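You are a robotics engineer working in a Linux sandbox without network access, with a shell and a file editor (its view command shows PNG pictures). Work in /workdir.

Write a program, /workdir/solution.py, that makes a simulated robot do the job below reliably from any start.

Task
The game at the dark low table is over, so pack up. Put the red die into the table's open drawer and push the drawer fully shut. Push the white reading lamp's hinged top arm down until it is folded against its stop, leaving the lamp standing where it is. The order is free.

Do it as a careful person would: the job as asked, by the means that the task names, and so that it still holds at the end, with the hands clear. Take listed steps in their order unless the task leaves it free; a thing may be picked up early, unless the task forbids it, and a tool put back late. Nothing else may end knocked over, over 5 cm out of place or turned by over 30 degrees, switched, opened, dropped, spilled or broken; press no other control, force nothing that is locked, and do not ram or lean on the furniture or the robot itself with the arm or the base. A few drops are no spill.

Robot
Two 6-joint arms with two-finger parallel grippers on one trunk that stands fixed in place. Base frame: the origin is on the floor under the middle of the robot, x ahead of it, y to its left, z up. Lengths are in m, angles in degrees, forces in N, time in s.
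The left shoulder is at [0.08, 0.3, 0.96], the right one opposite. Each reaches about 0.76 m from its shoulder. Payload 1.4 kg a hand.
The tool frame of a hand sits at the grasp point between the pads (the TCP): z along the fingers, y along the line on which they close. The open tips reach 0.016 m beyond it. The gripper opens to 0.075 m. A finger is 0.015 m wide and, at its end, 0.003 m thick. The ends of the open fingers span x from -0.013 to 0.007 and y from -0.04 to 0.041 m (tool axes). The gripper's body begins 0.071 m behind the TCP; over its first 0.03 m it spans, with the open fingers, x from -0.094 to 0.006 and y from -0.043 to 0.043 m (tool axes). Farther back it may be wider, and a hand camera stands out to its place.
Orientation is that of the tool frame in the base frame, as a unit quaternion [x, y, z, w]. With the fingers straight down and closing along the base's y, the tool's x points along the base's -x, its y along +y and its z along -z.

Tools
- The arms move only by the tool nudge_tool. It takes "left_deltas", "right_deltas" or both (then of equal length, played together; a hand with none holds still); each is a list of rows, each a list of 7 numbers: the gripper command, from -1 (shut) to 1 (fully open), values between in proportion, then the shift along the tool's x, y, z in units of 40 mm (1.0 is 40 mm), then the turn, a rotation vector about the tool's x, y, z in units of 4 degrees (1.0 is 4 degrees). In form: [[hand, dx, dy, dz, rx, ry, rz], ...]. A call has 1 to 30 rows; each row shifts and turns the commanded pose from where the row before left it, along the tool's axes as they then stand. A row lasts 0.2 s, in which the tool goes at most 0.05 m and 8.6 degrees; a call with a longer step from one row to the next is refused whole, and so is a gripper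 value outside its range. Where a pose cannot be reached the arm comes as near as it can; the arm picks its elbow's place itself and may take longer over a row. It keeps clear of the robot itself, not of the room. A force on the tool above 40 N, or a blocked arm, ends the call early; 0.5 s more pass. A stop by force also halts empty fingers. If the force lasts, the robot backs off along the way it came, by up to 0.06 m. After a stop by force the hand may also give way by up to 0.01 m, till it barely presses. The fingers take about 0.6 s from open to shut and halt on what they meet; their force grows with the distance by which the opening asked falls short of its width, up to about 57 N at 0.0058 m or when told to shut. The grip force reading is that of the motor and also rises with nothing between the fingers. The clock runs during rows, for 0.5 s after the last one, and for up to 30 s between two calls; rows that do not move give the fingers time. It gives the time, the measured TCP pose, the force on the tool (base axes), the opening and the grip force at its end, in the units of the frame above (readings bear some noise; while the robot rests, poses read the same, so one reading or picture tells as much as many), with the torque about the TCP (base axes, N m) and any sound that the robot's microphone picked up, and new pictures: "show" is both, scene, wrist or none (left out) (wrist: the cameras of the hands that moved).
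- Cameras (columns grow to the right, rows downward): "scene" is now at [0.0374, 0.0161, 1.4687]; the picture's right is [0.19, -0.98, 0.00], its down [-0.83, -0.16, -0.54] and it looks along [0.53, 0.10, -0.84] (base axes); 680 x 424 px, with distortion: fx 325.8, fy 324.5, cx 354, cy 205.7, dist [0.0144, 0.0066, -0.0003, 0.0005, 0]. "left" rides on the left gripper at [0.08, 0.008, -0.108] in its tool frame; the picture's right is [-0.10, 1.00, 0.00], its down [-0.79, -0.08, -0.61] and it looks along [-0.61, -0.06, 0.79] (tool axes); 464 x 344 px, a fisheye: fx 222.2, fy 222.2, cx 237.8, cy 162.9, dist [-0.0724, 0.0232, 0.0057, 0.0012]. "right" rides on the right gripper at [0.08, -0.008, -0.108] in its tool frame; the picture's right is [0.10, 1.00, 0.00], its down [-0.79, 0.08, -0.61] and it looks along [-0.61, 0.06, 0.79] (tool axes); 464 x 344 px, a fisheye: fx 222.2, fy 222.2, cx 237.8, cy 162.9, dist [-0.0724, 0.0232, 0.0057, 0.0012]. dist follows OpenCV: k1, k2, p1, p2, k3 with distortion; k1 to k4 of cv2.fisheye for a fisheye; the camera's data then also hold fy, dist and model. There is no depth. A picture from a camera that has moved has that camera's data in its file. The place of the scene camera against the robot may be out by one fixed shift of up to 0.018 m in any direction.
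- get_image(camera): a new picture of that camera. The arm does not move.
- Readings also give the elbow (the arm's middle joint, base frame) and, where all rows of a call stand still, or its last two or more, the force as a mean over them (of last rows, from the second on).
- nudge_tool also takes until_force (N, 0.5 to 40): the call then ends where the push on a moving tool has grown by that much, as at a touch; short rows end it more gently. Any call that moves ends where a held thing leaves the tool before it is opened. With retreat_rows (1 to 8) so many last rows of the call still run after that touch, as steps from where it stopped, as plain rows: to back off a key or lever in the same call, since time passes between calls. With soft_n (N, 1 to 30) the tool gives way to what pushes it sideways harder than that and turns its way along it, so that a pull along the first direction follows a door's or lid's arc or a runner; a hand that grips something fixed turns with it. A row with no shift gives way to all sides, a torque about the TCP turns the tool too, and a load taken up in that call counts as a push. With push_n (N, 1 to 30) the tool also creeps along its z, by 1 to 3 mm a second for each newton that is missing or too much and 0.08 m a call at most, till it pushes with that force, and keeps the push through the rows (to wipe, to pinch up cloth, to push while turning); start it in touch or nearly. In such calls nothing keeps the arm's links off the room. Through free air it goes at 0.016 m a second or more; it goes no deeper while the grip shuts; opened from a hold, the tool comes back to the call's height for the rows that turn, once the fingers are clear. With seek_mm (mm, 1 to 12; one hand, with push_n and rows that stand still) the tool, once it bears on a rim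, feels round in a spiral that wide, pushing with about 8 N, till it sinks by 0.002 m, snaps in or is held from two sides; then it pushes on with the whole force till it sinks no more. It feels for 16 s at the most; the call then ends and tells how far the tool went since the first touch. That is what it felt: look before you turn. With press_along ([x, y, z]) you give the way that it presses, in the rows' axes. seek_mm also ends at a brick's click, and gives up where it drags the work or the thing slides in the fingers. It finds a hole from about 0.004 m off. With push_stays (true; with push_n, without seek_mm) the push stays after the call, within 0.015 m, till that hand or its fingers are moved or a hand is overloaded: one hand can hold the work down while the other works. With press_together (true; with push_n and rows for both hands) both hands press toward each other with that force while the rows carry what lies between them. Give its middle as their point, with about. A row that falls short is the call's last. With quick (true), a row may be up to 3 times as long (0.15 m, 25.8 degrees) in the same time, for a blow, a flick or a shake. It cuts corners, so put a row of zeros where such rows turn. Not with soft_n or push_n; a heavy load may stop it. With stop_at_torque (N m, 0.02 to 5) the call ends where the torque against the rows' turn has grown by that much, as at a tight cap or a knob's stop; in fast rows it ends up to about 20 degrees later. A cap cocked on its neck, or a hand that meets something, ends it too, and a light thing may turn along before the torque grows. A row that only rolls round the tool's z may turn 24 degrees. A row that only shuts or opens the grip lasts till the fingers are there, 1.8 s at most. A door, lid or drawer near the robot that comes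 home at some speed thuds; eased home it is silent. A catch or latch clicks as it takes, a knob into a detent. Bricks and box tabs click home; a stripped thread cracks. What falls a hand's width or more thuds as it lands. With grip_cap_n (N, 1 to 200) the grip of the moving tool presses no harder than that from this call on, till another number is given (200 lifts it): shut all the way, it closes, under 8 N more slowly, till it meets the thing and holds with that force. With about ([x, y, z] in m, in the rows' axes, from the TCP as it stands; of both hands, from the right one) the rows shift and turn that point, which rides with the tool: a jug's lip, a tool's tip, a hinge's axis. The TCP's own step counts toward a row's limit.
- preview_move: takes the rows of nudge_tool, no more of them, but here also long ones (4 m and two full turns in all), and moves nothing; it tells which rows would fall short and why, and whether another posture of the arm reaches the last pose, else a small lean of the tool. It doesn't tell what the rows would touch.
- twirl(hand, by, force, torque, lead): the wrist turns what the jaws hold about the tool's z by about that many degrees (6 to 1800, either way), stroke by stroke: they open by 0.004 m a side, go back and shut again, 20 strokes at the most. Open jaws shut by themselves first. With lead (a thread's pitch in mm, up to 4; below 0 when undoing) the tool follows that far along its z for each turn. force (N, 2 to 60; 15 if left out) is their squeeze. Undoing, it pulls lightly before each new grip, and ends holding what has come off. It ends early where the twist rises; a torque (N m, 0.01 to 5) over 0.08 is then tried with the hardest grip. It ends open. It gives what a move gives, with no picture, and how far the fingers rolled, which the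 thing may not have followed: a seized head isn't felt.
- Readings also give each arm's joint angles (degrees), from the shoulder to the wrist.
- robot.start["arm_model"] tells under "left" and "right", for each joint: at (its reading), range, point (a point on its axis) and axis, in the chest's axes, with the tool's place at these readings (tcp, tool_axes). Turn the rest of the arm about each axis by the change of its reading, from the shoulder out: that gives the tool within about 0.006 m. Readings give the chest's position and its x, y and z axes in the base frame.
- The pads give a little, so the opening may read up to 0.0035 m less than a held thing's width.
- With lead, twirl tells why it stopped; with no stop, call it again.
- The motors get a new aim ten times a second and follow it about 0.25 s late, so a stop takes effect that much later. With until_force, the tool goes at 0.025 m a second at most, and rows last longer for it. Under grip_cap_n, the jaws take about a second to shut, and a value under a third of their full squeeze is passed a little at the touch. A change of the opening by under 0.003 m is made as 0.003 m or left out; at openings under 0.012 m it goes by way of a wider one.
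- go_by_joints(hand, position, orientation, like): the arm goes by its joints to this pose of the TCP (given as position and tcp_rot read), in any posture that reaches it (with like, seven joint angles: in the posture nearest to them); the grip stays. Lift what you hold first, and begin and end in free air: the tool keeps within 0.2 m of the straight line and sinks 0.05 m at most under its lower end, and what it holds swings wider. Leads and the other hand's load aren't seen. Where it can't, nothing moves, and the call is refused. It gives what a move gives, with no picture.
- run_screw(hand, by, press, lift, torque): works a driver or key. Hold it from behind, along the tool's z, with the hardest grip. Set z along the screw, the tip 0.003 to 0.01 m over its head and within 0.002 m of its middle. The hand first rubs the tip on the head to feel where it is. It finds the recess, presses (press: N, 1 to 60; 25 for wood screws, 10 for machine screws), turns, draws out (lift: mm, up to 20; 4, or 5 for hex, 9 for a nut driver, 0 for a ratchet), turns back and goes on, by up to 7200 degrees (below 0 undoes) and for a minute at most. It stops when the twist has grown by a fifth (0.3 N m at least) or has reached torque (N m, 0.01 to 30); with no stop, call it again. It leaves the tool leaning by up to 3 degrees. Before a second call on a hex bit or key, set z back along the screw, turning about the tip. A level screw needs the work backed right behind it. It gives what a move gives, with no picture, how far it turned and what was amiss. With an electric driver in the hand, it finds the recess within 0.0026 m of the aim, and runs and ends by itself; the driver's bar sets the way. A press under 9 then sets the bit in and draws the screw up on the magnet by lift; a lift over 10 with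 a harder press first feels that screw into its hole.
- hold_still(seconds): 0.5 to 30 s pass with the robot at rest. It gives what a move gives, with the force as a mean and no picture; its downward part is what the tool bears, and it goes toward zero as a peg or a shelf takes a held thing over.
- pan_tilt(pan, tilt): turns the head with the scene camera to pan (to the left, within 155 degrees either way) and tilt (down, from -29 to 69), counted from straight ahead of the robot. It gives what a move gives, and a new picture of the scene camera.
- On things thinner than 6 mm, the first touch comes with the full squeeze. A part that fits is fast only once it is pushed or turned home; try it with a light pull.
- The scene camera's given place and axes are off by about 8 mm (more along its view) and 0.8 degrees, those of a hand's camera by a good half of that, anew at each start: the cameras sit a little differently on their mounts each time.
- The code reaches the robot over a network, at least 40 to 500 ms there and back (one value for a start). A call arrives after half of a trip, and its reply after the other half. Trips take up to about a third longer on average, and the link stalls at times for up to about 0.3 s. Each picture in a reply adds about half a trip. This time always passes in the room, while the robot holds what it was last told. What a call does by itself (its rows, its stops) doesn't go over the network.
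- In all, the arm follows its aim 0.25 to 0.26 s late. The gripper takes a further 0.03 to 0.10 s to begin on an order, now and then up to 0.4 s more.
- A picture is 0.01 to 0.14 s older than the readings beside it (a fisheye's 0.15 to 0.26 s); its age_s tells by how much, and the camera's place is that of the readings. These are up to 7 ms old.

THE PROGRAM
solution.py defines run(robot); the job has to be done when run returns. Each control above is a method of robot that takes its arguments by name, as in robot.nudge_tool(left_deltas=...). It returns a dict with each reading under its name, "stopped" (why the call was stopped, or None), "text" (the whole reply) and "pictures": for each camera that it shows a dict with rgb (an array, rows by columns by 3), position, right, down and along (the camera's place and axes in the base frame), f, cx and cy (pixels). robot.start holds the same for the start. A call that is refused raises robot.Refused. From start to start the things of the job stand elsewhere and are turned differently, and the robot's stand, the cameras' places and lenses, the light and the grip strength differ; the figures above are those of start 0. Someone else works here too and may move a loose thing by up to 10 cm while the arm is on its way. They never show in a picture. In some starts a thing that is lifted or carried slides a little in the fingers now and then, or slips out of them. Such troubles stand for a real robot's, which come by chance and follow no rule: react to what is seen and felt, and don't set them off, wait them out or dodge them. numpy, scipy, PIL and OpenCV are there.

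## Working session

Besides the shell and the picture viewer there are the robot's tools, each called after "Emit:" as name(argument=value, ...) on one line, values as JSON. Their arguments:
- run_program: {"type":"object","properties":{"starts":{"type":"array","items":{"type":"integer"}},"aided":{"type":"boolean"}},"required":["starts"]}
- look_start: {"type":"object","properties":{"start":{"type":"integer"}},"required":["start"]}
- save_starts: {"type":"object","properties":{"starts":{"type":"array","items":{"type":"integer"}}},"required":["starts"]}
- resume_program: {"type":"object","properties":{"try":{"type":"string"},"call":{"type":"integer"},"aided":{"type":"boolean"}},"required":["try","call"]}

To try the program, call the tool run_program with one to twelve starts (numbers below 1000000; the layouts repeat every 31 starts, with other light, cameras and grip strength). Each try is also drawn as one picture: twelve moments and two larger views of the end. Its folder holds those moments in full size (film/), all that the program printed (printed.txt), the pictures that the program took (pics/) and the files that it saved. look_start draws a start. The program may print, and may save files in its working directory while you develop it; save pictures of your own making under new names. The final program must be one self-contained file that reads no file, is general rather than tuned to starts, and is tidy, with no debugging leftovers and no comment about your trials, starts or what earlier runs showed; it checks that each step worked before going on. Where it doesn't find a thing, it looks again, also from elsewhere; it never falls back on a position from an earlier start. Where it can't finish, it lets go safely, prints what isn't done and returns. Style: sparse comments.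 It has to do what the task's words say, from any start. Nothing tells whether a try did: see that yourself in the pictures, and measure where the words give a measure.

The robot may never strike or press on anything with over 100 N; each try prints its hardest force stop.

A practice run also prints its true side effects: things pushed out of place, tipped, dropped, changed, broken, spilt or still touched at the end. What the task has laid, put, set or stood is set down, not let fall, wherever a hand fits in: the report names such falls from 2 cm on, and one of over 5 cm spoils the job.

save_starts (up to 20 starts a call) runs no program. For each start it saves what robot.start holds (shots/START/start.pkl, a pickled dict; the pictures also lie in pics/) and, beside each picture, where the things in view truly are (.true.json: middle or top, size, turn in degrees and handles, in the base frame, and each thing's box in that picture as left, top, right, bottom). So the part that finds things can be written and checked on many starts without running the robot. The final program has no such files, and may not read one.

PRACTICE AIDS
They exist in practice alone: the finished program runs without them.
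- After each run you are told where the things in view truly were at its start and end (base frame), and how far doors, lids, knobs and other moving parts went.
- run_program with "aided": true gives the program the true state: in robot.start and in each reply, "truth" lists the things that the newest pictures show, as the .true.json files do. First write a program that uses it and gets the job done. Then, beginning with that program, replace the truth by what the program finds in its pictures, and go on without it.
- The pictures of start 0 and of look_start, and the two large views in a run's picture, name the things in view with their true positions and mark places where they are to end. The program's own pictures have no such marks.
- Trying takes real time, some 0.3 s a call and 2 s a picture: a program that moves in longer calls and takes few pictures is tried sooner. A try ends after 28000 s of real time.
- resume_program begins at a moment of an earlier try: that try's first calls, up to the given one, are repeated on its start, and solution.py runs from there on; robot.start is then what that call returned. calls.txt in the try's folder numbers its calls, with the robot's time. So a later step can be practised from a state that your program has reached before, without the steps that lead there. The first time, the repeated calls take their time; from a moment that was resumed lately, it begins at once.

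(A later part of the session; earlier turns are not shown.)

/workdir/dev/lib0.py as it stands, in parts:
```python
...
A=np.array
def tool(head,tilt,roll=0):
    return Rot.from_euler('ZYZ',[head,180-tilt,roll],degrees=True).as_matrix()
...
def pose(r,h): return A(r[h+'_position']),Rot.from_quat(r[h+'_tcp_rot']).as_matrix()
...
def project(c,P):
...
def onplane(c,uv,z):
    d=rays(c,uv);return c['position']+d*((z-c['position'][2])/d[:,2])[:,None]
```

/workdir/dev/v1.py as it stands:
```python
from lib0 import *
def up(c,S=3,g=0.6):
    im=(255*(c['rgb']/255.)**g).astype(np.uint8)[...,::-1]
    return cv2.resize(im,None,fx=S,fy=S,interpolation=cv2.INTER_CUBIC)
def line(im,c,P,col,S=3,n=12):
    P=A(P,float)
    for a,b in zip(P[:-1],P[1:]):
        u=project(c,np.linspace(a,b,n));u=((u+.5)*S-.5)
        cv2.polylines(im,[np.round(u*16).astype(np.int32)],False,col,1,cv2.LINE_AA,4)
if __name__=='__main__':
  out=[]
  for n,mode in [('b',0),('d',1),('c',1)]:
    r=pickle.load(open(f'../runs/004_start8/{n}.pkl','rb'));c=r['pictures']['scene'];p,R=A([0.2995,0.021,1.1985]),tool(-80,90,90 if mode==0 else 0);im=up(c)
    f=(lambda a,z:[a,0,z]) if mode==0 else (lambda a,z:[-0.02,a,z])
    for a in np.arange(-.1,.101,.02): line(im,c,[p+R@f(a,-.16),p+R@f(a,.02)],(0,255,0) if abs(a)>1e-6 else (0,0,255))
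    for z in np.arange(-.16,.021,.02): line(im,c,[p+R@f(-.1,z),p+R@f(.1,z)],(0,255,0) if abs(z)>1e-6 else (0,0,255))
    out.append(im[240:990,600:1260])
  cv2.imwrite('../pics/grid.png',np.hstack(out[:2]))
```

View /workdir/pics/m.png

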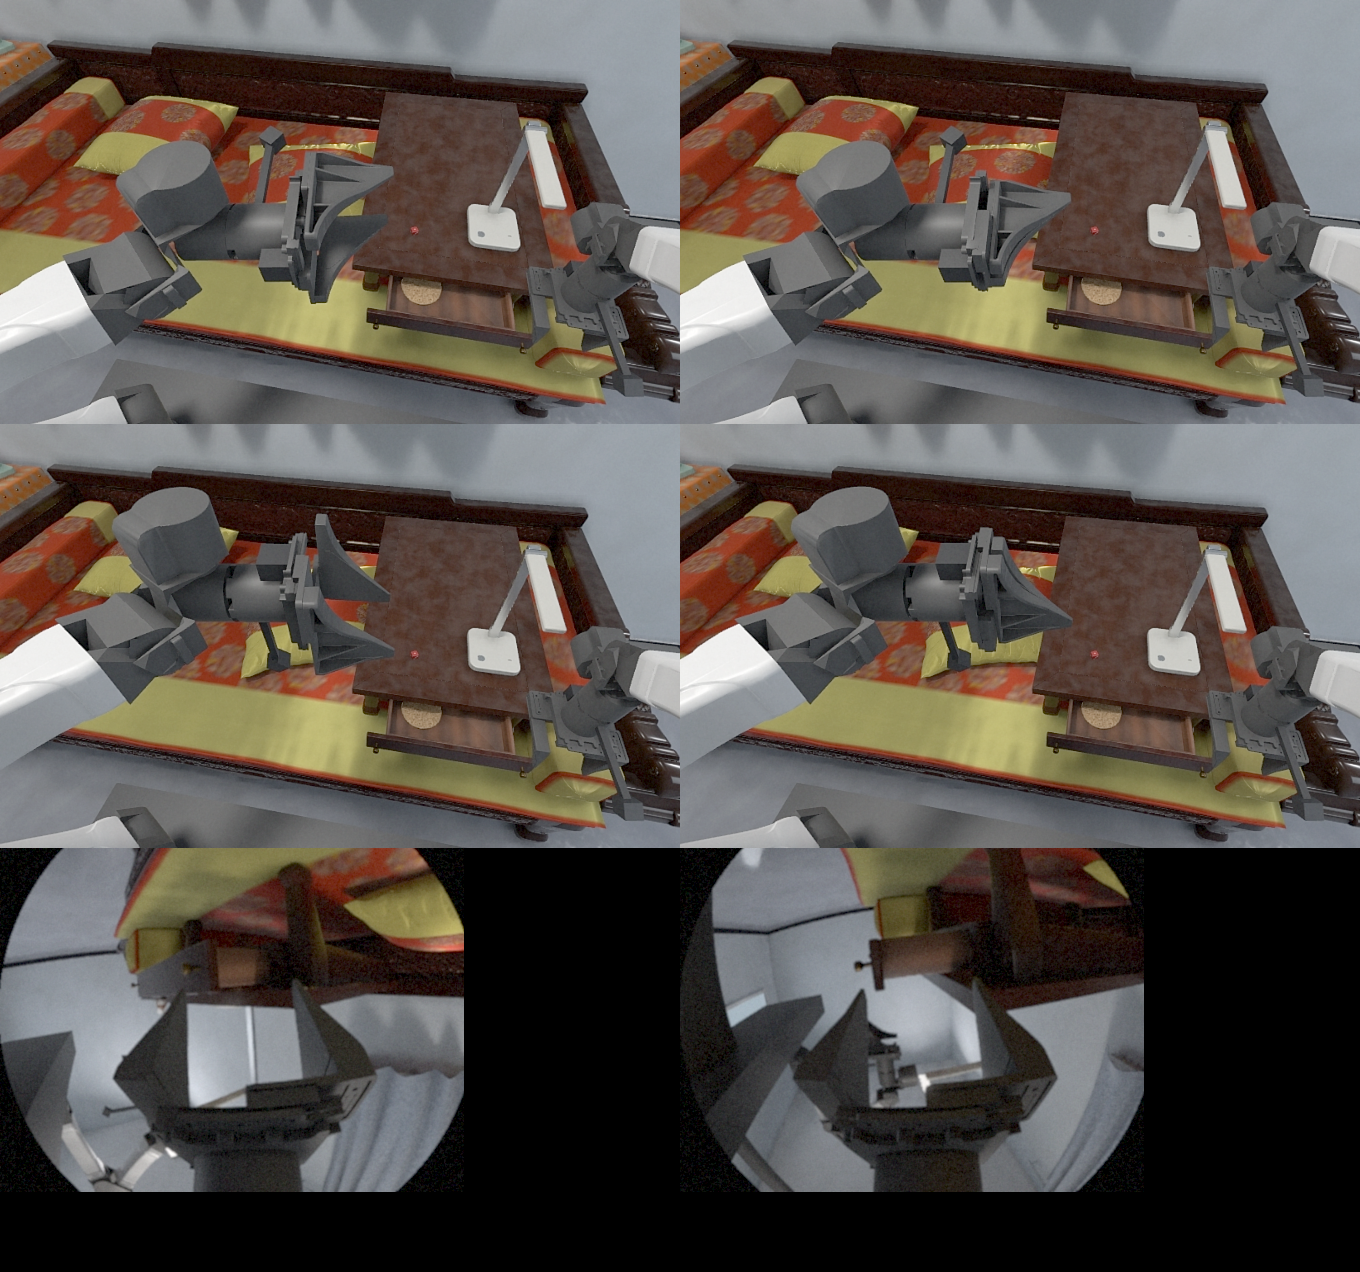

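```bash
cd /workdir/dev; python3 - <<'E'
s=open('v1.py').read()
s=s.replace("p,R=pose(r,'left')","p,R=A([0.2995,0.021,1.1985]),tool(-80,90,90 if mode==0 else 0)")
s=s.replace("'../pics/m.png'","'../pics/grid.png'")
open('v1.py','w').write(s)
E
python3 v1.py; python3 -c "
import pickle
r=pickle.load(open('../runs/004_start8/b.pkl','rb'));print(r.keys(), r['text'])
r=pickle.load(open('../runs/004_start8/f.pkl','rb'));print(r.keys())"
```

```text
dict_keys(['stopped', 'text', 'taken', 'truth', 'pictures']) taken
dict_keys(['stopped', 'text', 't', 'left_position', 'left_tcp_rot', 'left_force', 'left_torque', 'left_finger_gap', 'left_grasp_force', 'left_joint angles', 'left_elbow', 'right_position', 'right_tcp_rot', 'right_force', 'right_torque', 'right_finger_gap', 'right_grasp_force', 'right_joint angles', 'right_elbow', "left joints allow a turn about the tool's z of", 'chest position', 'chest axes', 'head pan, tilt', 'truth', 'pictures'])
```

View /workdir/pics/grid.png

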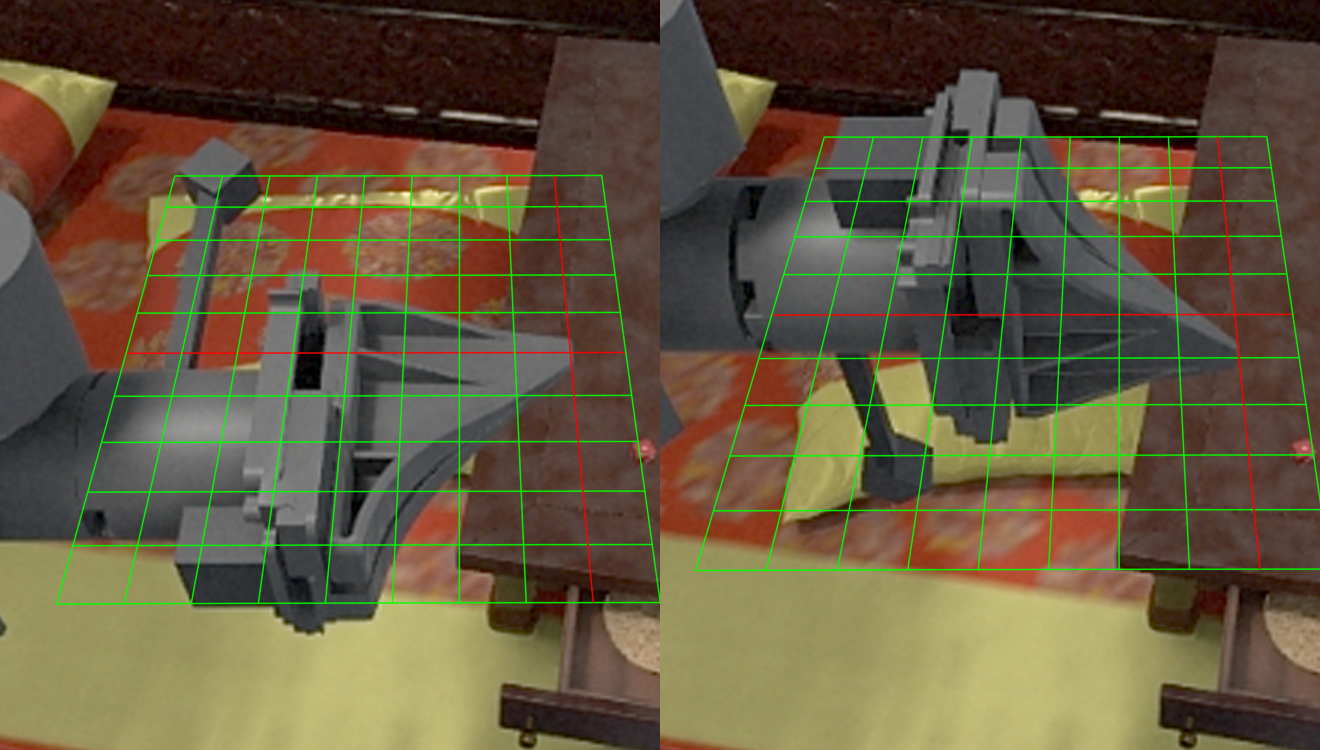

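```bash
cd /workdir/dev; cat > ds.py <<'E'
from lib0 import *
import json
def load(i):
    s=pickle.load(open(f'/workdir/shots/{i}/start.pkl','rb'));T={}
    for c in ['scene','left','right']:
        for t in json.load(open(f'/workdir/shots/{i}/pics/000_{c}.true.json'))['things']: T.setdefault(t['name'],t)
    return s,T
def frame(T):
    d=T['low table drawer'];X=-A(d['axis']);X/=np.linalg.norm(X);Y=A([-X[1],X[0],0])
    o=A(d['handles']).mean(0)+X*d['now'];o[2]=0
    return o,np.c_[X,Y,[0,0,1]]
E
cat > t2.py <<'E'
from ds import *
E=[]
for i in range(40):
    s,T=load(i);c=s['pictures']['scene'];d=A(T['dice']['centre']);u=project(c,d)[0]
    o,M=frame(T)
    x,y=np.round(u).astype(int);w=c['rgb'][y-14:y+15,x-14:x+15].astype(float)
    red=w[...,0]-w[...,1:].mean(2)*1.3;red=cv2.GaussianBlur(red,(0,0),1.5);j,k=np.unravel_index(red.argmax(),red.shape)
    yy,xx=np.mgrid[:29,:29];m=np.clip(w[...,0]-np.median(w[...,0])-10,0,60)*(np.hypot(yy-j,xx-k)<6)
    uv=A([(m*xx).sum(),(m*yy).sum()])/m.sum()+[x-14,y-14]
    e=(onplane(c,uv,0.763)[0]-d)[:2]*1000;E.append(e)
    tu=np.round(project(c,o+M@[0.25,0.05,.755])[0]).astype(int)
    bu=np.round(project(c,o+M@[0.15,-0.11,.775])[0]).astype(int)
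    med=lambda u:np.median(c['rgb'][u[1]-3:u[1]+4,u[0]-3:u[0]+4].reshape(-1,3),0)
    print(i,e.round(0),'die@',(M.T@(d-o))[:2].round(3),w[j-1:j+2,k-1:k+2].mean((0,1)).round(),'wood',med(tu),'base',med(bu))
E=A(E);print(np.median(E,0),E.std(0))
E
python3 t2.py
```

```text
0 [10.  7.] die@ [0.177 0.217] [112.  51.  49.] wood [36. 21. 14.] base [150. 153. 148.]
1 [  8. -12.] die@ [0.077 0.163] [124.  54.  50.] wood [37. 22. 18.] base [152. 155. 150.]
2 [12. 19.] die@ [0.107 0.15 ] [103.  42.  41.] wood [31. 16. 12.] base [134. 132. 128.]
3 [36.  5.] die@ [ 0.075 -0.003] [118.  47.  45.] wood [32. 17. 12.] base [147. 146. 137.]
4 [ 13. -19.] die@ [0.104 0.023] [119.  48.  46.] wood [39. 21. 16.] base [163. 157. 150.]
5 [-3. 10.] die@ [0.074 0.182] [104.  38.  36.] wood [31. 18. 13.] base [143. 146. 142.]
6 [  0. -11.] die@ [0.088 0.084] [93. 41. 40.] wood [33. 17. 13.] base [138. 140. 136.]
7 [28.  4.] die@ [0.168 0.139] [73. 31. 31.] wood [26. 12.  8.] base [162. 151. 139.]
8 [ 5. 16.] die@ [0.115 0.094] [132.  44.  42.] wood [39. 22. 16.] base [172. 172. 165.]
9 [-9.  1.] die@ [0.057 0.064] [128.  57.  53.] wood [37. 21. 15.] base [159. 158. 149.]
10 [13. 12.] die@ [0.014 0.004] [102.  40.  39.] wood [68. 66. 67.] base [124. 123. 118.]
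11 [29.  4.] die@ [0.055 0.096] [123.  44.  42.] wood [40. 21. 15.] base [157. 155. 150.]
12 [13.  2.] die@ [ 0.041 -0.009] [126.  56.  55.] wood [38. 22. 16.] base [157. 161. 159.]
13 [5. 1.] die@ [ 0.123 -0.015] [131.  56.  53.] wood [45. 26. 19.] base [177. 178. 171.]
14 [ 20. -10.] die@ [0.03  0.123] [122.  48.  46.] wood [38. 20. 14.] base [159. 161. 154.]
15 [18.  6.] die@ [0.164 0.062] [120.  49.  47.] wood [35. 19. 13.] base [151. 149. 142.]
16 [ 9. 16.] die@ [0.12  0.021] [103.  40.  40.] wood [27. 15. 11.] base [131. 137. 136.]
17 [ 13. -15.] die@ [0.039 0.166] [111.  45.  42.] wood [153. 152. 143.] base [137. 136. 129.]
18 [ 10. -12.] die@ [0.122 0.221] [132.  52.  48.] wood [41. 23. 18.] base [159. 154. 147.]
19 [21. 13.] die@ [0.151 0.223] [116.  45.  45.] wood [37. 22. 16.] base [154. 164. 165.]
20 [25. 10.] die@ [0.013 0.126] [105.  45.  44.] wood [30. 17. 14.] base [129. 131. 130.]
21 [ 2. -4.] die@ [0.073 0.097] [138.  65.  62.] wood [43. 23. 18.] base [168. 168. 159.]
22 [22.  0.] die@ [0.134 0.081] [122.  53.  49.] wood [39. 22. 16.] base [162. 162. 154.]
23 [11.  2.] die@ [0.166 0.088] [129.  53.  50.] wood [39. 21. 15.] base [158. 156. 145.]
24 [25.  9.] die@ [0.233 0.138] [76. 33. 32.] wood [34. 18. 12.] base [145. 147. 140.]
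25 [19. 16.] die@ [0.014 0.022] [125.  52.  50.] wood [38. 21. 15.] base [158. 160. 156.]
26 [ 0. 15.] die@ [0.165 0.146] [135.  54.  52.] wood [39. 23. 17.] base [29. 30. 31.]
27 [ 9. -1.] die@ [0.163 0.016] [130.  56.  53.] wood [38. 20. 14.] base [157. 157. 150.]
28 [19. 21.] die@ [0.136 0.164] [104.  41.  39.] wood [34. 19. 15.] base [148. 143. 137.]
29 [28. -1.] die@ [ 0.118 -0.012] [122.  47.  45.] wood [37. 20. 14.] base [158. 156. 149.]
30 [-6. 10.] die@ [ 0.019 -0.011] [112.  41.  40.] wood [32. 18. 14.] base [144. 150. 146.]
31 [  6. -22.] die@ [0.177 0.217] [126.  48.  42.] wood [42. 20. 13.] base [166. 144. 128.]
32 [ 0. -1.] die@ [0.077 0.163] [122.  50.  49.] wood [39. 23. 18.] base [158. 158. 154.]
33 [14. -8.] die@ [0.107 0.15 ] [138.  64.  56.] wood [43. 25. 17.] base [165. 161. 143.]
34 [-15.  14.] die@ [ 0.075 -0.003] [119.  54.  52.] wood [35. 21. 17.] base [151. 152. 148.]
35 [-5.  5.] die@ [0.104 0.023] [111.  47.  44.] wood [33. 18. 12.] base [144. 142. 135.]
36 [15.  5.] die@ [0.074 0.182] [130.  52.  47.] wood [37. 18. 11.] base [162. 152. 141.]
37 [4. 2.] die@ [0.088 0.084] [124.  53.  50.] wood [36. 20. 15.] base [153. 151. 144.]
38 [-6.  7.] die@ [0.168 0.139] [62. 28. 28.] wood [21. 12.  8.] base [134. 137. 134.]
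39 [-14.   1.] die@ [0.115 0.094] [109.  45.  44.] wood [33. 18. 13.] base [141. 142. 139.]
[10.61818555  4.22107152] [11.96328979 10.4240427 ]
```

```bash
cd /workdir/dev; cat > v2.py <<'E'
from ds import *
from v1 import up,line
from scipy.optimize import least_squares
def box(im,c,o,M,lo,hi,col,S):
    for z in (lo[2],hi[2]):
        line(im,c,[o+M@[x,y,z] for x,y in[(lo[0],lo[1]),(hi[0],lo[1]),(hi[0],hi[1]),(lo[0],hi[1]),(lo[0],lo[1])]],col,S)
    for x in (lo[0],hi[0]):
        for y in (lo[1],hi[1]): line(im,c,[o+M@[x,y,lo[2]],o+M@[x,y,hi[2]]],col,S)
def draw(im,c,o,M,S):
    g=(0,255,0)
    box(im,c,o,M,[-.003,-.235,.73],[.758,.235,.755],g,S)
    box(im,c,o,M,[-.10,-.18,.665],[-.088,.18,.72],(255,255,0),S)
    box(im,c,o,M,[-.088,-.128,.673],[0,.128,.715],(0,255,255),S)
    box(im,c,o,M,[.093,-.16,.755],[.223,-.04,.774],(0,0,255),S)
    box(im,c,o,M,[.01,-.12,1.041],[.185,-.08,1.053],(0,0,255),S)
    for P in [[-.12,.16,.695],[-.12,-.16,.695],[.122,-.067,.777],[.185,-.1,1.047]]:
        u=(project(c,o+M@P)[0]+.5)*S-.5;cv2.circle(im,tuple(np.round(u).astype(int)),2,(255,0,255),-1)
if __name__=='__main__':
  out=[]
  for i,e in [(8,[5,16]),(25,[19,16])]:
    s,T=load(i);c=dict(s['pictures']['scene']);o,M=frame(T);c['position']=c['position']-A(e+[0])/1000
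    S=4;im=up(c,S);draw(im,c,o,M,S)
    u=project(c,[o+M@[x,y,z] for x,y,z in [[-.13,.2,.66],[-.13,-.2,.66],[0,.25,.755],[0,-.25,.755],[.2,-.1,1.06],[0,-.1,1.06]]])*S
    a=np.maximum(u.min(0).astype(int)-10,0);out.append(cv2.copyMakeBorder(im[a[1]:a[1]+1150,a[0]:a[0]+800],0,1150,0,800,0)[:1150,:800])
  cv2.imwrite('../pics/m.png',np.hstack(out))
E
python3 v2.py
```

```text
(no output)
```

View /workdir/pics/m.png

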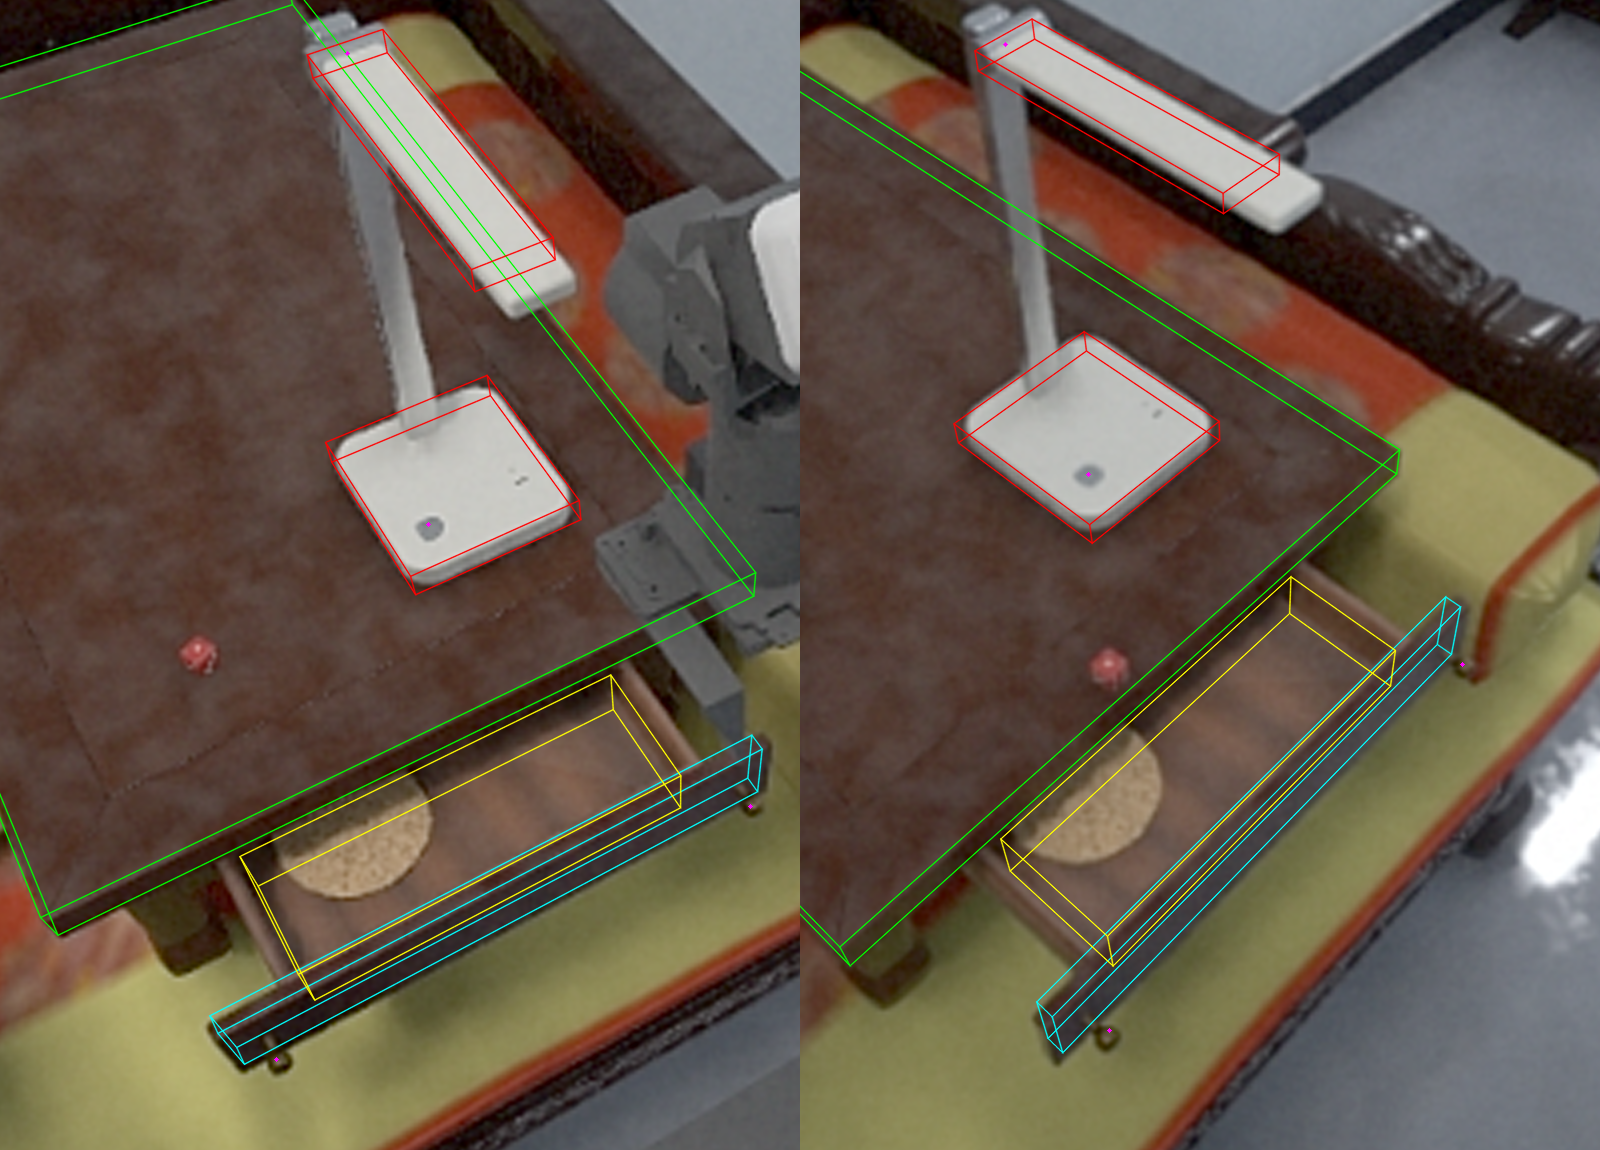

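```bash
cd /workdir/dev
python3 - <<'E'
from ds import *
s,T=load(4);c=s['pictures']['scene'];print(onplane(c,[[132,405],[190,280],[545,312],[185,330]],0.893))
s,T=load(8);c=s['pictures']['scene'];print(onplane(c,[[582,330],[520,257],[455,423]],0.893))
s,T=load(27);c=s['pictures']['scene'];print(onplane(c,[[573,324],[500,262]],0.893))
E
cat > plan.py <<'E'
import numpy as np
from scipy.sparse.csgraph import dijkstra
from scipy.spatial.transform import Rotation

UP = np.array([0.0, 0.0, 1.0])
SIDE = {"left": 1, "right": -1}

# Robot. A posture is (swing, upper arm's elevation, elbow, wrist pitch, wrist yaw, roll) in radians.
UPPER, FORE, WRIST = 0.264, 0.2523, 0.0738
WRIST_TO_TCP = np.array([0.0433, 0.0, 0.1667])
LOWEST = np.radians([-140, -22, 10, -69, -80, -112])
HIGHEST = np.radians([140, 170, 155, 96, 80, 112])
TIP = np.array([0.0, 0.0, 0.014])
OPENING = 0.075


def turn_z(angle):
    return Rotation.from_euler("z", angle).as_matrix()


def tool_axes(heading, tilt, roll=0.0):
    """Fingers leaning by tilt from straight down toward heading."""
    return Rotation.from_euler("ZYZ", [heading, np.pi - tilt, roll]).as_matrix()


def forward(hand, q):
    """TCP, tool axes and the points (shoulder, elbow, wrist, hand's root) of postures q."""
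    swing, up, bend, pitch, yaw, roll = np.atleast_2d(q).T[..., None]
    out = np.hstack([np.cos(swing), np.sin(swing), 0 * swing])
    left = np.cross(UP, out)
    ray = lambda a: out * np.cos(a) + UP * np.sin(a)
    shoulder = [0.06, 0.3 * SIDE[hand], 0.96] + 0.02 * out
    elbow = shoulder + UPPER * ray(up)
    wrist = elbow + FORE * ray(up - bend)
    ahead = ray(up - bend - pitch)
    root = wrist + WRIST * ahead
    z = ahead * np.cos(yaw) + left * np.sin(yaw)
    under = np.cross(left, ahead)
    x = under * np.cos(roll) + np.cross(z, under) * np.sin(roll)
    axes = np.stack([x, np.cross(z, x), z], -1)
    return root + axes @ WRIST_TO_TCP, axes, (shoulder, elbow, wrist, root)


def inverse(hand, tcp, axes):
    """Postures for tool poses, NaN where out of reach."""
    tcp = np.atleast_2d(tcp)
    axes = np.broadcast_to(axes, (len(tcp), 3, 3))
    root = tcp - axes @ WRIST_TO_TCP - [0.06, 0.3 * SIDE[hand], 0.96]
    swing = np.arctan2(root[:, 1], root[:, 0])
    out = np.c_[np.cos(swing), np.sin(swing), 0 * swing]
    left = np.cross(UP, out)
    z = axes[:, :, 2]
    slope = np.arctan2((z * out).sum(1), -z[:, 2]) - np.pi / 2
    a = np.hypot(root[:, 0], root[:, 1]) - 0.02 - WRIST * np.cos(slope)
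    b = root[:, 2] - WRIST * np.sin(slope)
    cosine = (a * a + b * b - UPPER ** 2 - FORE ** 2) / (2 * UPPER * FORE)
    bend = np.arccos(np.where(abs(cosine) <= 1, cosine, np.nan))
    up = np.arctan2(b, a) + np.arctan2(FORE * np.sin(bend), UPPER + FORE * np.cos(bend))
    under = out * np.sin(slope)[:, None] - UP * np.cos(slope)[:, None]
    roll = np.arctan2(-(axes[:, :, 1] * under).sum(1), (axes[:, :, 0] * under).sum(1))
    return np.c_[swing, up, bend, up - bend - slope, np.arcsin(np.clip((z * left).sum(1), -1, 1)), roll]


def joint_room(q):
    return np.nan_to_num(np.minimum(q - LOWEST, HIGHEST - q).min(-1), nan=-1.0)


def hand_balls(gap):
    """Balls (x, y, z, radius in the tool frame) that fill the hand; the first four are the fingers' ends."""
    finger = [(0, .002, .012, .004), (-.004, .003, -.002, .008), (-.003, .007, -.02, .01), (-.018, .004, -.022, .01),
              (-.006, .016, -.04, .012), (-.032, .012, -.042, .014), (-.006, .027, -.058, .013),
              (-.045, .025, -.058, .016), (-.08, .028, -.066, .013)]
    balls = [(x, s * (y + gap / 2), z, r) for x, y, z, r in finger for s in (1, -1)]
    balls += [(x, y, -.086, .018) for x in (-.008, -.044, -.08) for y in (-.03, 0, .03)]
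    balls += [(-.043, 0, -.12, .032), (-.082, 0, -.118, .02), (.087, 0, -.119, .022), (.05, 0, -.125, .01),
              (.015, 0, -.13, .012)]
    return np.array(balls)


def arm_balls(hand, q, gap):
    tcp, axes, (shoulder, elbow, wrist, root) = forward(hand, q)
    balls = hand_balls(gap)
    links = [root, wrist] + [wrist + s * (elbow - wrist) for s in (.2, .4, .6, .8, 1)] + [(elbow + shoulder) / 2]
    centres = np.concatenate([tcp[:, None] + balls[:, :3] @ axes.transpose(0, 2, 1), np.stack(links, 1)], 1)
    return centres, np.r_[balls[:, 3], .05, .05, .04, .04, .04, .045, .055, .04]


class Box:
    def __init__(self, low, high, origin=np.zeros(3), axes=np.eye(3)):
        self.half = (np.array(high) - low) / 2
        self.centre = origin + axes @ (low + self.half)
        self.axes = axes

    def distance(self, points):
        d = abs((points - self.centre) @ self.axes) - self.half
        return np.linalg.norm(np.maximum(d, 0), axis=-1) + np.minimum(d.max(-1), 0)


def clearance(hand, q, gap, boxes, first=0):
    """Least distance of each posture from the boxes, leaving out the balls before first."""
    centres, radii = arm_balls(hand, q, gap)
    return np.min([(b.distance(centres[:, first:]) - radii[first:]).min(1) for b in boxes], 0)
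E
cat > t3.py <<'E'
from plan import *
import ds,lib0
rng=np.random.default_rng(0)
q=rng.uniform(LOWEST,HIGHEST,(2000,6))*[1,0,1,1,1,1]+[0,1.2,0,0,0,0]
p,R,_=forward('left',q);e=np.abs(inverse('left',p,R)-q).max(1);print((e<1e-6).mean())
s,T=ds.load(15);p,R=lib0.pose(s,'right');print(np.degrees(inverse('right',p,R)),s['right_joint angles'])
rad=np.radians
for i in range(31):
    s,T=ds.load(i);o,M=ds.frame(T);d=np.array(T['dice']['centre']);out=[]
    yawT=np.arctan2(M[1,0],M[0,0])
    for h in SIDE:
        best=None
        for tilt in range(0,60,5):
            for k in range(4):
                R=tool_axes(rad(T['dice']['yaw']+90*k),rad(tilt));q=inverse(h,d-R@[-.003,0,.009],R)
                if joint_room(q)[0]>0 and best is None: best=(tilt,int(np.degrees(q[0,5])))
        out.append(best)
    piv=np.array(T['reading lamp head']['pivot'])
    for h in SIDE:
        ok=[]
        for psi in range(-45,46,15):
          for tilt in range(50,111,10):
            R=tool_axes(yawT+rad(psi),rad(tilt));a=rad(np.arange(-10,91,10))[:,None]
            tip=piv+.15*(-M[:,0]*np.cos(a)-UP*np.sin(a))+.008*(UP*np.cos(a)-M[:,0]*np.sin(a))
            if joint_room(inverse(h,tip-R@TIP,R)).min()>0: ok.append((psi,tilt))
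        out.append((len(ok),min(ok,key=lambda x:abs(x[0])+abs(x[1]-75)) if ok else None))
    print(i,*out)
E
python3 t3.py
```

```text
[[-0.05783748  0.38001616  0.893     ]
 [ 0.15530413  0.37396225  0.893     ]
 [ 0.16536245 -0.36475571  0.893     ]
 [ 0.06067355  0.34242602  0.893     ]]
[[-0.07030578 -0.39994227  0.893     ]
 [ 0.06777139 -0.405154    0.893     ]
 [-0.0662683  -0.15096206  0.893     ]]
[[-0.06751043 -0.40686729  0.893     ]
 [ 0.06937818 -0.39493756  0.893     ]]
0.9725
[[-54.57458954  66.19275141  82.123586    72.66002562   0.40937826
  -55.14250814]] [-54.5, 23.9, 0.0, 95.8, 58.9, 89.6, -55.1]
0 (0, -96) None (0, None) (4, (-15, 90))
1 (0, 47) (35, 28) (9, (-15, 90)) (18, (0, 70))
2 (0, -108) (45, 33) (0, None) (4, (-15, 90))
3 (20, -12) (40, -40) (9, (-15, 90)) (18, (0, 70))
4 (15, 19) (40, -9) (9, (-15, 90)) (18, (0, 70))
5 (0, -61) (30, 1) (9, (-15, 90)) (18, (0, 70))
6 None (45, -25) (0, None) (22, (0, 70))
7 (0, 103) None (12, (-15, 80)) (4, (0, 90))
8 (40, 28) (20, 0) (0, None) (35, (0, 70))
9 (0, 41) (30, 19) (9, (-15, 90)) (18, (0, 70))
10 (20, 34) (0, 96) (25, (0, 70)) (14, (15, 70))
11 (15, 0) (30, -25) (0, None) (4, (-15, 90))
12 (20, 35) (25, 8) (9, (-15, 90)) (18, (0, 70))
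13 (25, 14) (45, -15) (9, (-15, 90)) (18, (0, 70))
14 None (50, 29) (0, None) (22, (0, 70))
15 None (15, 57) (4, (0, 90)) (16, (0, 70))
16 (20, 39) (45, 6) (9, (-15, 90)) (18, (0, 70))
17 (45, 35) (55, 1) (25, (0, 70)) (14, (15, 70))
18 (0, -61) (30, 1) (5, (-45, 80)) (22, (0, 70))
19 (0, -89) None (0, None) (4, (-15, 90))
20 (25, -16) (50, 34) (25, (0, 70)) (14, (15, 70))
21 (30, 1) (15, -26) (22, (0, 70)) (12, (15, 70))
22 (55, -35) (30, 12) (0, None) (15, (0, 80))
23 (0, -90) None (9, (-15, 90)) (18, (0, 70))
24 (0, -82) None (9, (-15, 90)) (18, (0, 70))
25 (0, -73) (20, -9) (9, (-15, 90)) (18, (0, 70))
26 (35, 18) (25, -10) (0, None) (32, (0, 70))
27 None (25, -36) (0, None) (21, (0, 70))
28 (55, 13) (35, -16) (22, (0, 70)) (12, (15, 70))
29 (25, 24) (45, -7) (9, (-15, 90)) (18, (0, 70))
30 (15, -15) (25, 49) (9, (-15, 90)) (18, (0, 70))
```

```bash
cd /workdir/dev; cat >> plan.py <<'E'


TRUNK = [Box([-.2, -.41, .8], [.08, .41, .9]), Box([-.2, -.12, 0], [.1, .12, 1.55])]


def between(a, b, step=0.05):
    return np.linspace(a, b, int(abs(b - a).max() / step) + 2)


def route(hand, start, goal, gap, boxes, margin):
    """Postures from start to goal that keep margin from the boxes (less near the ends if these are closer)."""
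    ends = np.minimum(clearance(hand, [start, goal], gap, boxes) - 0.003, margin)
    tips = forward(hand, [start, goal])[0]

    def free(q):
        near = np.linalg.norm(forward(hand, q)[0][:, None] - tips, axis=-1)
        need = np.minimum((ends + 0.15 * near).min(1), margin)
        return (clearance(hand, q, gap, boxes) > need) & (clearance(hand, q, gap, TRUNK)[:] > -1)

    rng = np.random.default_rng(0)
    for count in (0, 150, 500):
        mix = rng.uniform(-.1, 1.1, (count, 1))
        nodes = start + mix * (goal - start) + rng.normal(0, [.3, .35, .35, .35, .2, .15], (count, 6)) + [0, .25, 0, 0, 0, 0]
        nodes = np.clip(nodes, LOWEST + .05, HIGHEST - .05)
        nodes = np.vstack([start, goal, nodes[free(nodes)] if count else nodes])
        cost = np.linalg.norm((nodes[:, None] - nodes) * [1, 1, .7, .5, .4, .3], axis=-1) + 0.1
        passed = set()
        for _ in range(600):
            total, before = dijkstra(cost, indices=0, return_predecessors=True)
            if np.isinf(total[1]):
                break
            way = [1]
            while way[0] != 0:
                way.insert(0, before[way[0]])
            for a, b in zip(way, way[1:]):
                if (a, b) not in passed and not free(between(nodes[a], nodes[b], .03)).all():
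                    cost[a, b] = cost[b, a] = 0
                    break
                passed.add((a, b))
            else:
                return np.vstack([between(nodes[a], nodes[b])[1:] for a, b in zip(way, way[1:])])
    return None
E
cat > aid1.py <<'E'
import pickle
rad=np.radians
class Hand:
    def __init__(s,robot,name):
        s.robot,s.name,s.gap=robot,name,OPENING
        s.read(robot.start);s.aim=(s.tcp,s.axes)
    def read(s,r):
        s.r=r;n=s.name
        s.tcp=np.array(r[n+'_position']);s.axes=Rotation.from_quat(r[n+'_tcp_rot']).as_matrix();s.force=np.array(r[n+'_force']);s.width=r[n+'_finger_gap']
    def posture(s): return inverse(s.name,*s.aim)[0]
    def follow(s,tcps,axes,step=.035,tag=None,**kw):
        rows=[];p,R=s.aim;g=2*s.gap/OPENING-1
        for p1,R1 in zip(tcps,axes):
            rv=Rotation.from_matrix(R.T@R1).as_rotvec();n=int(max(np.linalg.norm(p1-p)/step,np.linalg.norm(rv)/rad(8)))+1
            d=(p1-p)/n
            for _ in range(n):
                rows.append([g,*(R.T@d/.04).tolist(),*(np.degrees(rv/n)/4).tolist()]);R=R@Rotation.from_rotvec(rv/n).as_matrix()
            p=p1
        for i in range(0,len(rows),30):
            k=dict(kw)
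            if i+30<len(rows): k.pop('show',None)
            s.read(s.robot.nudge_tool(**{s.name+'_deltas':rows[i:i+30]},**k))
            if s.r['stopped']: break
        if tag or s.r['stopped']: print(tag,s.name,'t',s.r['t'],'lag',((s.tcp-p)*1000).round(1),np.degrees(Rotation.from_matrix(s.axes@R.T).as_rotvec()).round(1),'F',s.force,'gap',s.width,s.r['stopped'] or '',[l for l in s.r['text'].split('\n') if 'sound' in l or 'hear' in l])
        s.aim=(s.tcp,s.axes) if s.r['stopped'] else (p,R)
        if 'show' in kw: keep(s.r)
        return s.r
    def move(s,p,R=None,**kw): return s.follow([p],[s.aim[1] if R is None else R],**kw)
    def travel(s,q,boxes,**kw):
        w=route(s.name,s.posture(),q,s.gap,boxes+TRUNK,.035)
        w=w[::-1][::2][::-1]
        return s.follow(*forward(s.name,w)[:2],**kw)
N=[0]
def keep(r):
    N[0]+=1;pickle.dump(dict(r),open('k%03d.pkl'%N[0],'wb'))
def things(r):
    t=r.get('truth') or []
    if isinstance(t,dict): t=t.get('things',t)
    return {x['name']:x for x in t}
def parked(h):
    s=SIDE[h];a=rad(55)*s
    return inverse(h,np.array([.06+.24*np.cos(a),.3*s+.24*np.sin(a),.98]),tool_axes(a,0))[0]
def park0(H):
    q=H.posture();a=q[0];s=SIDE[H.name]
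    p=np.array([.06+.2*np.cos(a),.3*s+.2*np.sin(a),.9]);H.move(p,tool_axes(a,0))
    w=between(H.posture(),parked(H.name),.12)[1:];H.follow(*forward(H.name,w)[:2])
def furniture(o,M,out=.12):
    B=lambda lo,hi:Box(lo,hi,o,M)
    return [B([-.003,-.235,.73],[.76,.235,.755]),B([.02,-.22,.5],[.74,.22,.73]),B([-.25,-2,0],[1,2,.54]),B([-.2,.25,0],[1,2,.66]),B([-.2,-1,0],[1,-.25,.67]),B([-.22,-1,0],[1,-.42,.8])]
def drawer(o,M,out):
    B=lambda lo,hi:Box(np.add(lo,[-out,0,0]),np.add(hi,[-out,0,0]),o,M)
    return [B([.02,-.185,.66],[.033,.185,.72]),B([.03,-.145,.66],[.3,-.133,.715]),B([.03,.133,.66],[.3,.145,.715]),B([.03,-.14,.66],[.3,.14,.673]),B([-.007,.15,.685],[.02,.17,.705]),B([-.007,-.17,.685],[.02,-.15,.705])]
def lampboxes(piv,M,a):
    R=M@Rotation.from_euler('y',-a).as_matrix()
    return [Box([-.2,-.021,-.007],[.01,.021,.007],piv,R),Box([.005,-.015,-.29],[.025,.015,.01],piv,M),Box([-.092,-.06,-.292],[.038,.06,-.27],piv,M)]
def lampstate(robot):
    r=robot.get_image(camera='scene');keep(r);T=things(r)
    return T.get('reading lamp head',{}).get('now'),T.get('reading lamp head',{}).get('pivot'),T.get('reading lamp',{}).get('tilt')
def run(robot):
    H={n:Hand(robot,n) for n in SIDE}
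    for h in H.values(): park0(h)
    T=things(robot.start);d=T['low table drawer'];X=-np.array(d['axis']);X/=np.linalg.norm(X);yaw=np.arctan2(X[1],X[0]);M=turn_z(yaw)
    o=np.mean(d['handles'],0)+X*.12;o[2]=0;c=o+X*.1
    r=robot.pan_tilt(pan=float(np.degrees(np.arctan2(c[1],c[0]))),tilt=48);keep(r);T.update(things(r))
    piv=np.array(T['reading lamp head']['pivot']);room=furniture(o,M)
    def arc(a,rho=.15,off=.008):
        a=np.reshape(a,(-1,1));return piv+rho*(-X*np.cos(a)-UP*np.sin(a))+off*(UP*np.cos(a)-X*np.sin(a))
    best=[]
    for n in SIDE:
        for psi in range(-45,46,15):
            for tilt in range(60,101,5):
                R=tool_axes(yaw+rad(psi),rad(tilt));q=inverse(n,arc(rad(np.arange(-15,92,5)))-R@TIP,R);jr=joint_room(q).min()
                if jr>0: best.append((min(jr,.3)*100-abs(psi)*.3-abs(tilt-75)*.3,n,psi,tilt,R))
    _,n,psi,tilt,R=max(best,key=lambda x:x[0]);h=H[n];print('lamp',n,psi,tilt)
    h.gap=0
    h.travel(inverse(n,arc(rad(-15))-R@TIP,R)[0],room+drawer(o,M,.12)+lampboxes(piv,M,0),tag='pre',show='wrist')
    a0=-15
    for a in [0,20,45,70,80,84,87,90,93]:
        P=arc(rad(np.linspace(a0,a,int((a-a0)/4)+2)[1:]))-R@TIP;a0=a
        h.follow(P,[R]*len(P),tag=a,show='wrist');print('    ',lampstate(robot))
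    h.move(h.aim[0]-X*.07,show='wrist');print('    ',lampstate(robot))
    lamp=lampboxes(piv,M,rad(86));boxes=room+drawer(o,M,.12)+lamp
    h.travel(parked(n),boxes)
    r=robot.get_image(camera='scene');keep(r);T.update(things(r));die=np.array(T['dice']['centre']);G=np.array([-.002,0,.009])
    best=[]
    for n in SIDE:
        for hd in range(-100,101,10):
            for tilt in range(15,50,5):
                R=tool_axes(rad(hd),rad(tilt));q=inverse(n,die+np.outer([0,.06],UP)-R@G,R);jr=joint_room(q).min()
                if jr>0:
                    cl=clearance(n,q,.05,lamp).min()
                    best.append((min(jr,.3)*100-abs(tilt-22)*.8+min(cl,.04)*1000-abs(np.degrees(q[0,5]))*.1,n,hd,tilt,R))
    _,n,hd,tilt,R=max(best,key=lambda x:x[0]);h=H[n];print('die',n,hd,tilt,'misalign',(T['dice']['yaw']-hd+45)%90-45)
    h.gap=.05
    h.travel(inverse(n,die+UP*.09-R@G,R)[0],boxes,tag='over',show='both')
    for z in [.05,.025,.012]:
        T.update(things(h.r));die=np.array(T['dice']['centre'])
        h.move(die+UP*z-R@G,tag=z,show='both');print('   ',die)
    h.move(die-UP*.02-R@G,until_force=6,step=.004,tag='touch',show='both');print('   tip z',(h.tcp+h.axes@[0,0,.016])[2])
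    h.move(h.aim[0],tag='zero')
    h.move(h.aim[0]+UP*.003,tag='up')
    h.gap=0;h.move(h.aim[0],tag='shut',show='both');print(h.r[n+'_grasp_force'],things(h.r).get('dice'))
    h.move(h.aim[0]+UP*.04,tag='lift',show='both');print(h.r[n+'_grasp_force'],things(h.r).get('dice'))
    best=[]
    for psi in range(-60,61,10):
        for tilt in range(15,55,5):
            for x in np.arange(-.07,-.02,.005):
                R=tool_axes(yaw+rad(psi),rad(tilt));spot=o+M@[x,-.05,.683];q=inverse(n,spot+np.outer([0,.05,.11],UP)-R@G,R);jr=joint_room(q).min()
                if jr>0: best.append((min(jr,.1)*100+1000*clearance(n,q,.03,room+drawer(o,M,.12)[:3]+lamp).min(),psi,tilt,x,R,spot))
    sc,psi,tilt,x,R,spot=max(best,key=lambda x:x[0]);print('place',sc,psi,tilt,x)
    h.travel(inverse(n,spot+UP*.11-R@G,R)[0],boxes,tag='above',show='both')
    h.move(spot+UP*.02-R@G,tag='in',show='both',step=.02);print(things(h.r).get('dice'))
    h.move(spot-UP*.03-R@G,tag='down',until_force=6,step=.004,show='both');print(things(h.r).get('dice'))
    h.gap=.03;h.move(h.aim[0],tag='open')
    h.move(spot+UP*.11-R@G,tag='out',show='both',step=.02);print(things(h.r).get('dice'))
    h.gap=0;best=[]
    for m in SIDE:
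      for psi in range(-60,61,15):
        for tilt in range(50,91,10):
          for y in (-.08,0,.08):
           for roll in (0,90,-90):
            R=tool_axes(yaw+rad(psi),rad(tilt),rad(roll));P=o+np.array([[x,y,.687] for x in (-.135,-.1,-.05,0,.02,.05)])@M.T-R@TIP;q=inverse(m,P,R);jr=joint_room(q).min()
            if jr>0: best.append((min(jr,.2)*50+1000*min(.02,clearance(m,q[:5],0,room+TRUNK+drawer(o,M,0),4).min())-abs(psi)*.1,m,psi,tilt,y,roll,R,P))
    sc,m,psi,tilt,y,roll,R,P=max(best,key=lambda x:x[0]);print('push',sc,m,psi,tilt,y,roll)
    if m!=n: h.travel(parked(n),boxes)
    h=H[m];h.gap=0
    h.travel(inverse(m,P[0],R)[0],boxes,tag='front',show='both')
    for p in P[1:]:
        h.move(p,tag=('push',(M.T@(p+R@TIP-o)).round(3)),step=.008,until_force=25,show='both');print('   ',things(h.r).get('low table drawer',{}).get('now'))
    h.move(h.aim[0]-X*.08,show='both')
    h.travel(parked(m),room+lamp+drawer(o,M,0),show='scene')
E
cat plan.py aid1.py > ../solution.py
```

```text
(no output)
```

Emit:
run_program(starts=[8], aided=true)

```text
start 8: the program ran to its end; ended at 93 s after 50 calls; force stops 0; side effects: lamp tipped; lamp was pushed out of place; picture: runs/005_start8/film.png
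truly, at the start (base frame, m): dice middle [0.585, -0.058, 0.763], turned -155.0 degrees; low table drawer middle [0.497, -0.152, 0.683], slid to 0.12 (shut 0.0, open 0.22); reading lamp head middle [0.569, -0.252, 1.047], turned to -0.0 degrees (shut -86.0, open 0.0); reading lamp key middle [0.592, -0.219, 0.776], slid to -0.0 (shut 0.0, open 0.001); coaster middle [0.48, -0.092, 0.676], turned -90.0 degrees; reading lamp middle [0.628, -0.252, 0.905], turned -90.0 degrees
truly, at the end (base frame, m): dice middle [0.532, -0.197, 0.681], turned 167.0 degrees; low table drawer middle [0.574, -0.152, 0.683], slid to 0.0431 (shut 0.0, open 0.22); reading lamp head middle [0.729, 0.083, 0.788], turned to -25.8 degrees (shut -86.0, open 0.0)
truly, parts that move: low table drawer slides from 0 (shut) to 220 (open) mm: 120 at the start, 43.1 to 120 on the way, 43.1 at the end; reading lamp head turns from -86 (shut) to 0 (open) degrees: -0 at the start, -25.8 to -0 on the way, -25.8 at the end; reading lamp key slides from 0 (shut) to 1 (open) mm: -0 at the start, -0 to -0 on the way, -0 at the end
 -2.8] [-0.2  0.1  0.1] F [-4.4 -1.3  0.4] gap 0.0149  []
55.3 {'name': 'dice', 'centre': [0.585, -0.055, 0.763], 'size': [0.016, 0.016, 0.016], 'yaw': -164.0, 'tilt': 0, 'foot_top_z': [0.755, 0.771]}
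lift right t 60.9 lag [ -3.6  -1.6 -13.8] [-0.7  1.2  0. ] F [ 6.6  3.4 -2.2] gap 0.0149  []
55.1 {'name': 'dice', 'centre': [0.581, -0.057, 0.791], 'size': [0.016, 0.016, 0.016], 'yaw': -164.0, 'tilt': 2, 'foot_top_z': [0.783, 0.799]}
place 25.134615505786755 0 35 -0.02999999999999997
above right t 65.3 lag [-0.7  1.4 -4. ] [-0.5  0.4  0.3] F [ 4.8  2.  -1.9] gap 0.0149  []
in right t 67.1 lag [0.1 1.9 1.3] [-0.3 -0.2  0.3] F [-0.5  0.8  1.8] gap 0.0149  []
{'name': 'dice', 'centre': [0.452, -0.198, 0.712], 'size': [0.016, 0.016, 0.016], 'yaw': 177.0, 'tilt': 12, 'foot_top_z': [0.702, 0.722]}
down right t 69.9 lag [ 3.5  2.4 24.1] [-0.  -1.1  0.1] F [ 0.1  0.7 -0.9] gap 0.0149 stopped in row 10 (right hand): the force on the tool changed by as much as was asked; the commanded pose now lies on the row's line, as far along as the tool got []
{'name': 'dice', 'centre': [0.456, -0.198, 0.685], 'size': [0.016, 0.016, 0.016], 'yaw': 177.0, 'tilt': 13, 'foot_top_z': [0.675, 0.695]}
open right t 71.1 lag [-0.3  1.3  0.3] [0.4 0.2 0.3] F [-0.6  1.4 -1.9] gap 0.03  []
out right t 73.0 lag [-5.2 -1.1 -5.9] [-0.   1.7  0.1] F [-0.5  0.2 -6.1] gap 0.03  []
{'name': 'dice', 'centre': [0.457, -0.197, 0.681], 'size': [0.016, 0.016, 0.016], 'yaw': 167.0, 'tilt': 0, 'foot_top_z': [0.673, 0.689]}
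push 14.521293486690926 right -15 70 0 -90
front right t 75.7 lag [-18.3 -61.8  71.7] [ 40.   26.4 -35.2] F [ 2.1  1.  -1.9] gap 0.0  []
('push', array([-0.1  ,  0.   ,  0.687])) right t 77.9 lag [-30.7 -77.8  54.2] [ 39.3  25.9 -35.3] F [-3.3 -0.1  1.1] gap 0.0  []
    0.119
('push', array([-0.05 ,  0.   ,  0.687])) right t 80.8 lag [-46.7 -95.2  26.4] [ 39.   26.5 -35.2] F [-4.1  2.1  6.2] gap 0.0  []
    0.1126
('push', array([0.   , 0.   , 0.687])) right t 83.6 lag [ -62.5 -114.3   -2.6] [ 38.8  26.8 -35.3] F [-4.1  0.   3.7] gap 0.0  []
    0.0702
('push', array([0.02 , 0.   , 0.687])) right t 85.3 lag [ -68.3 -121.5  -13.6] [ 38.8  26.8 -35.3] F [-3.9  0.7  3.9] gap 0.0  []
    0.0524
('push', array([0.05 , 0.   , 0.687])) right t 87.2 lag [ -90.8 -122.1  -16.1] [ 39.1  26.3 -35.1] F [1.1 1.2 1.4] gap 0.0 stopped in row 4 (right hand): the force on the tool changed by as much as was asked; the commanded pose now lies on the row's line, as far along as the tool got []
    0.0431
```

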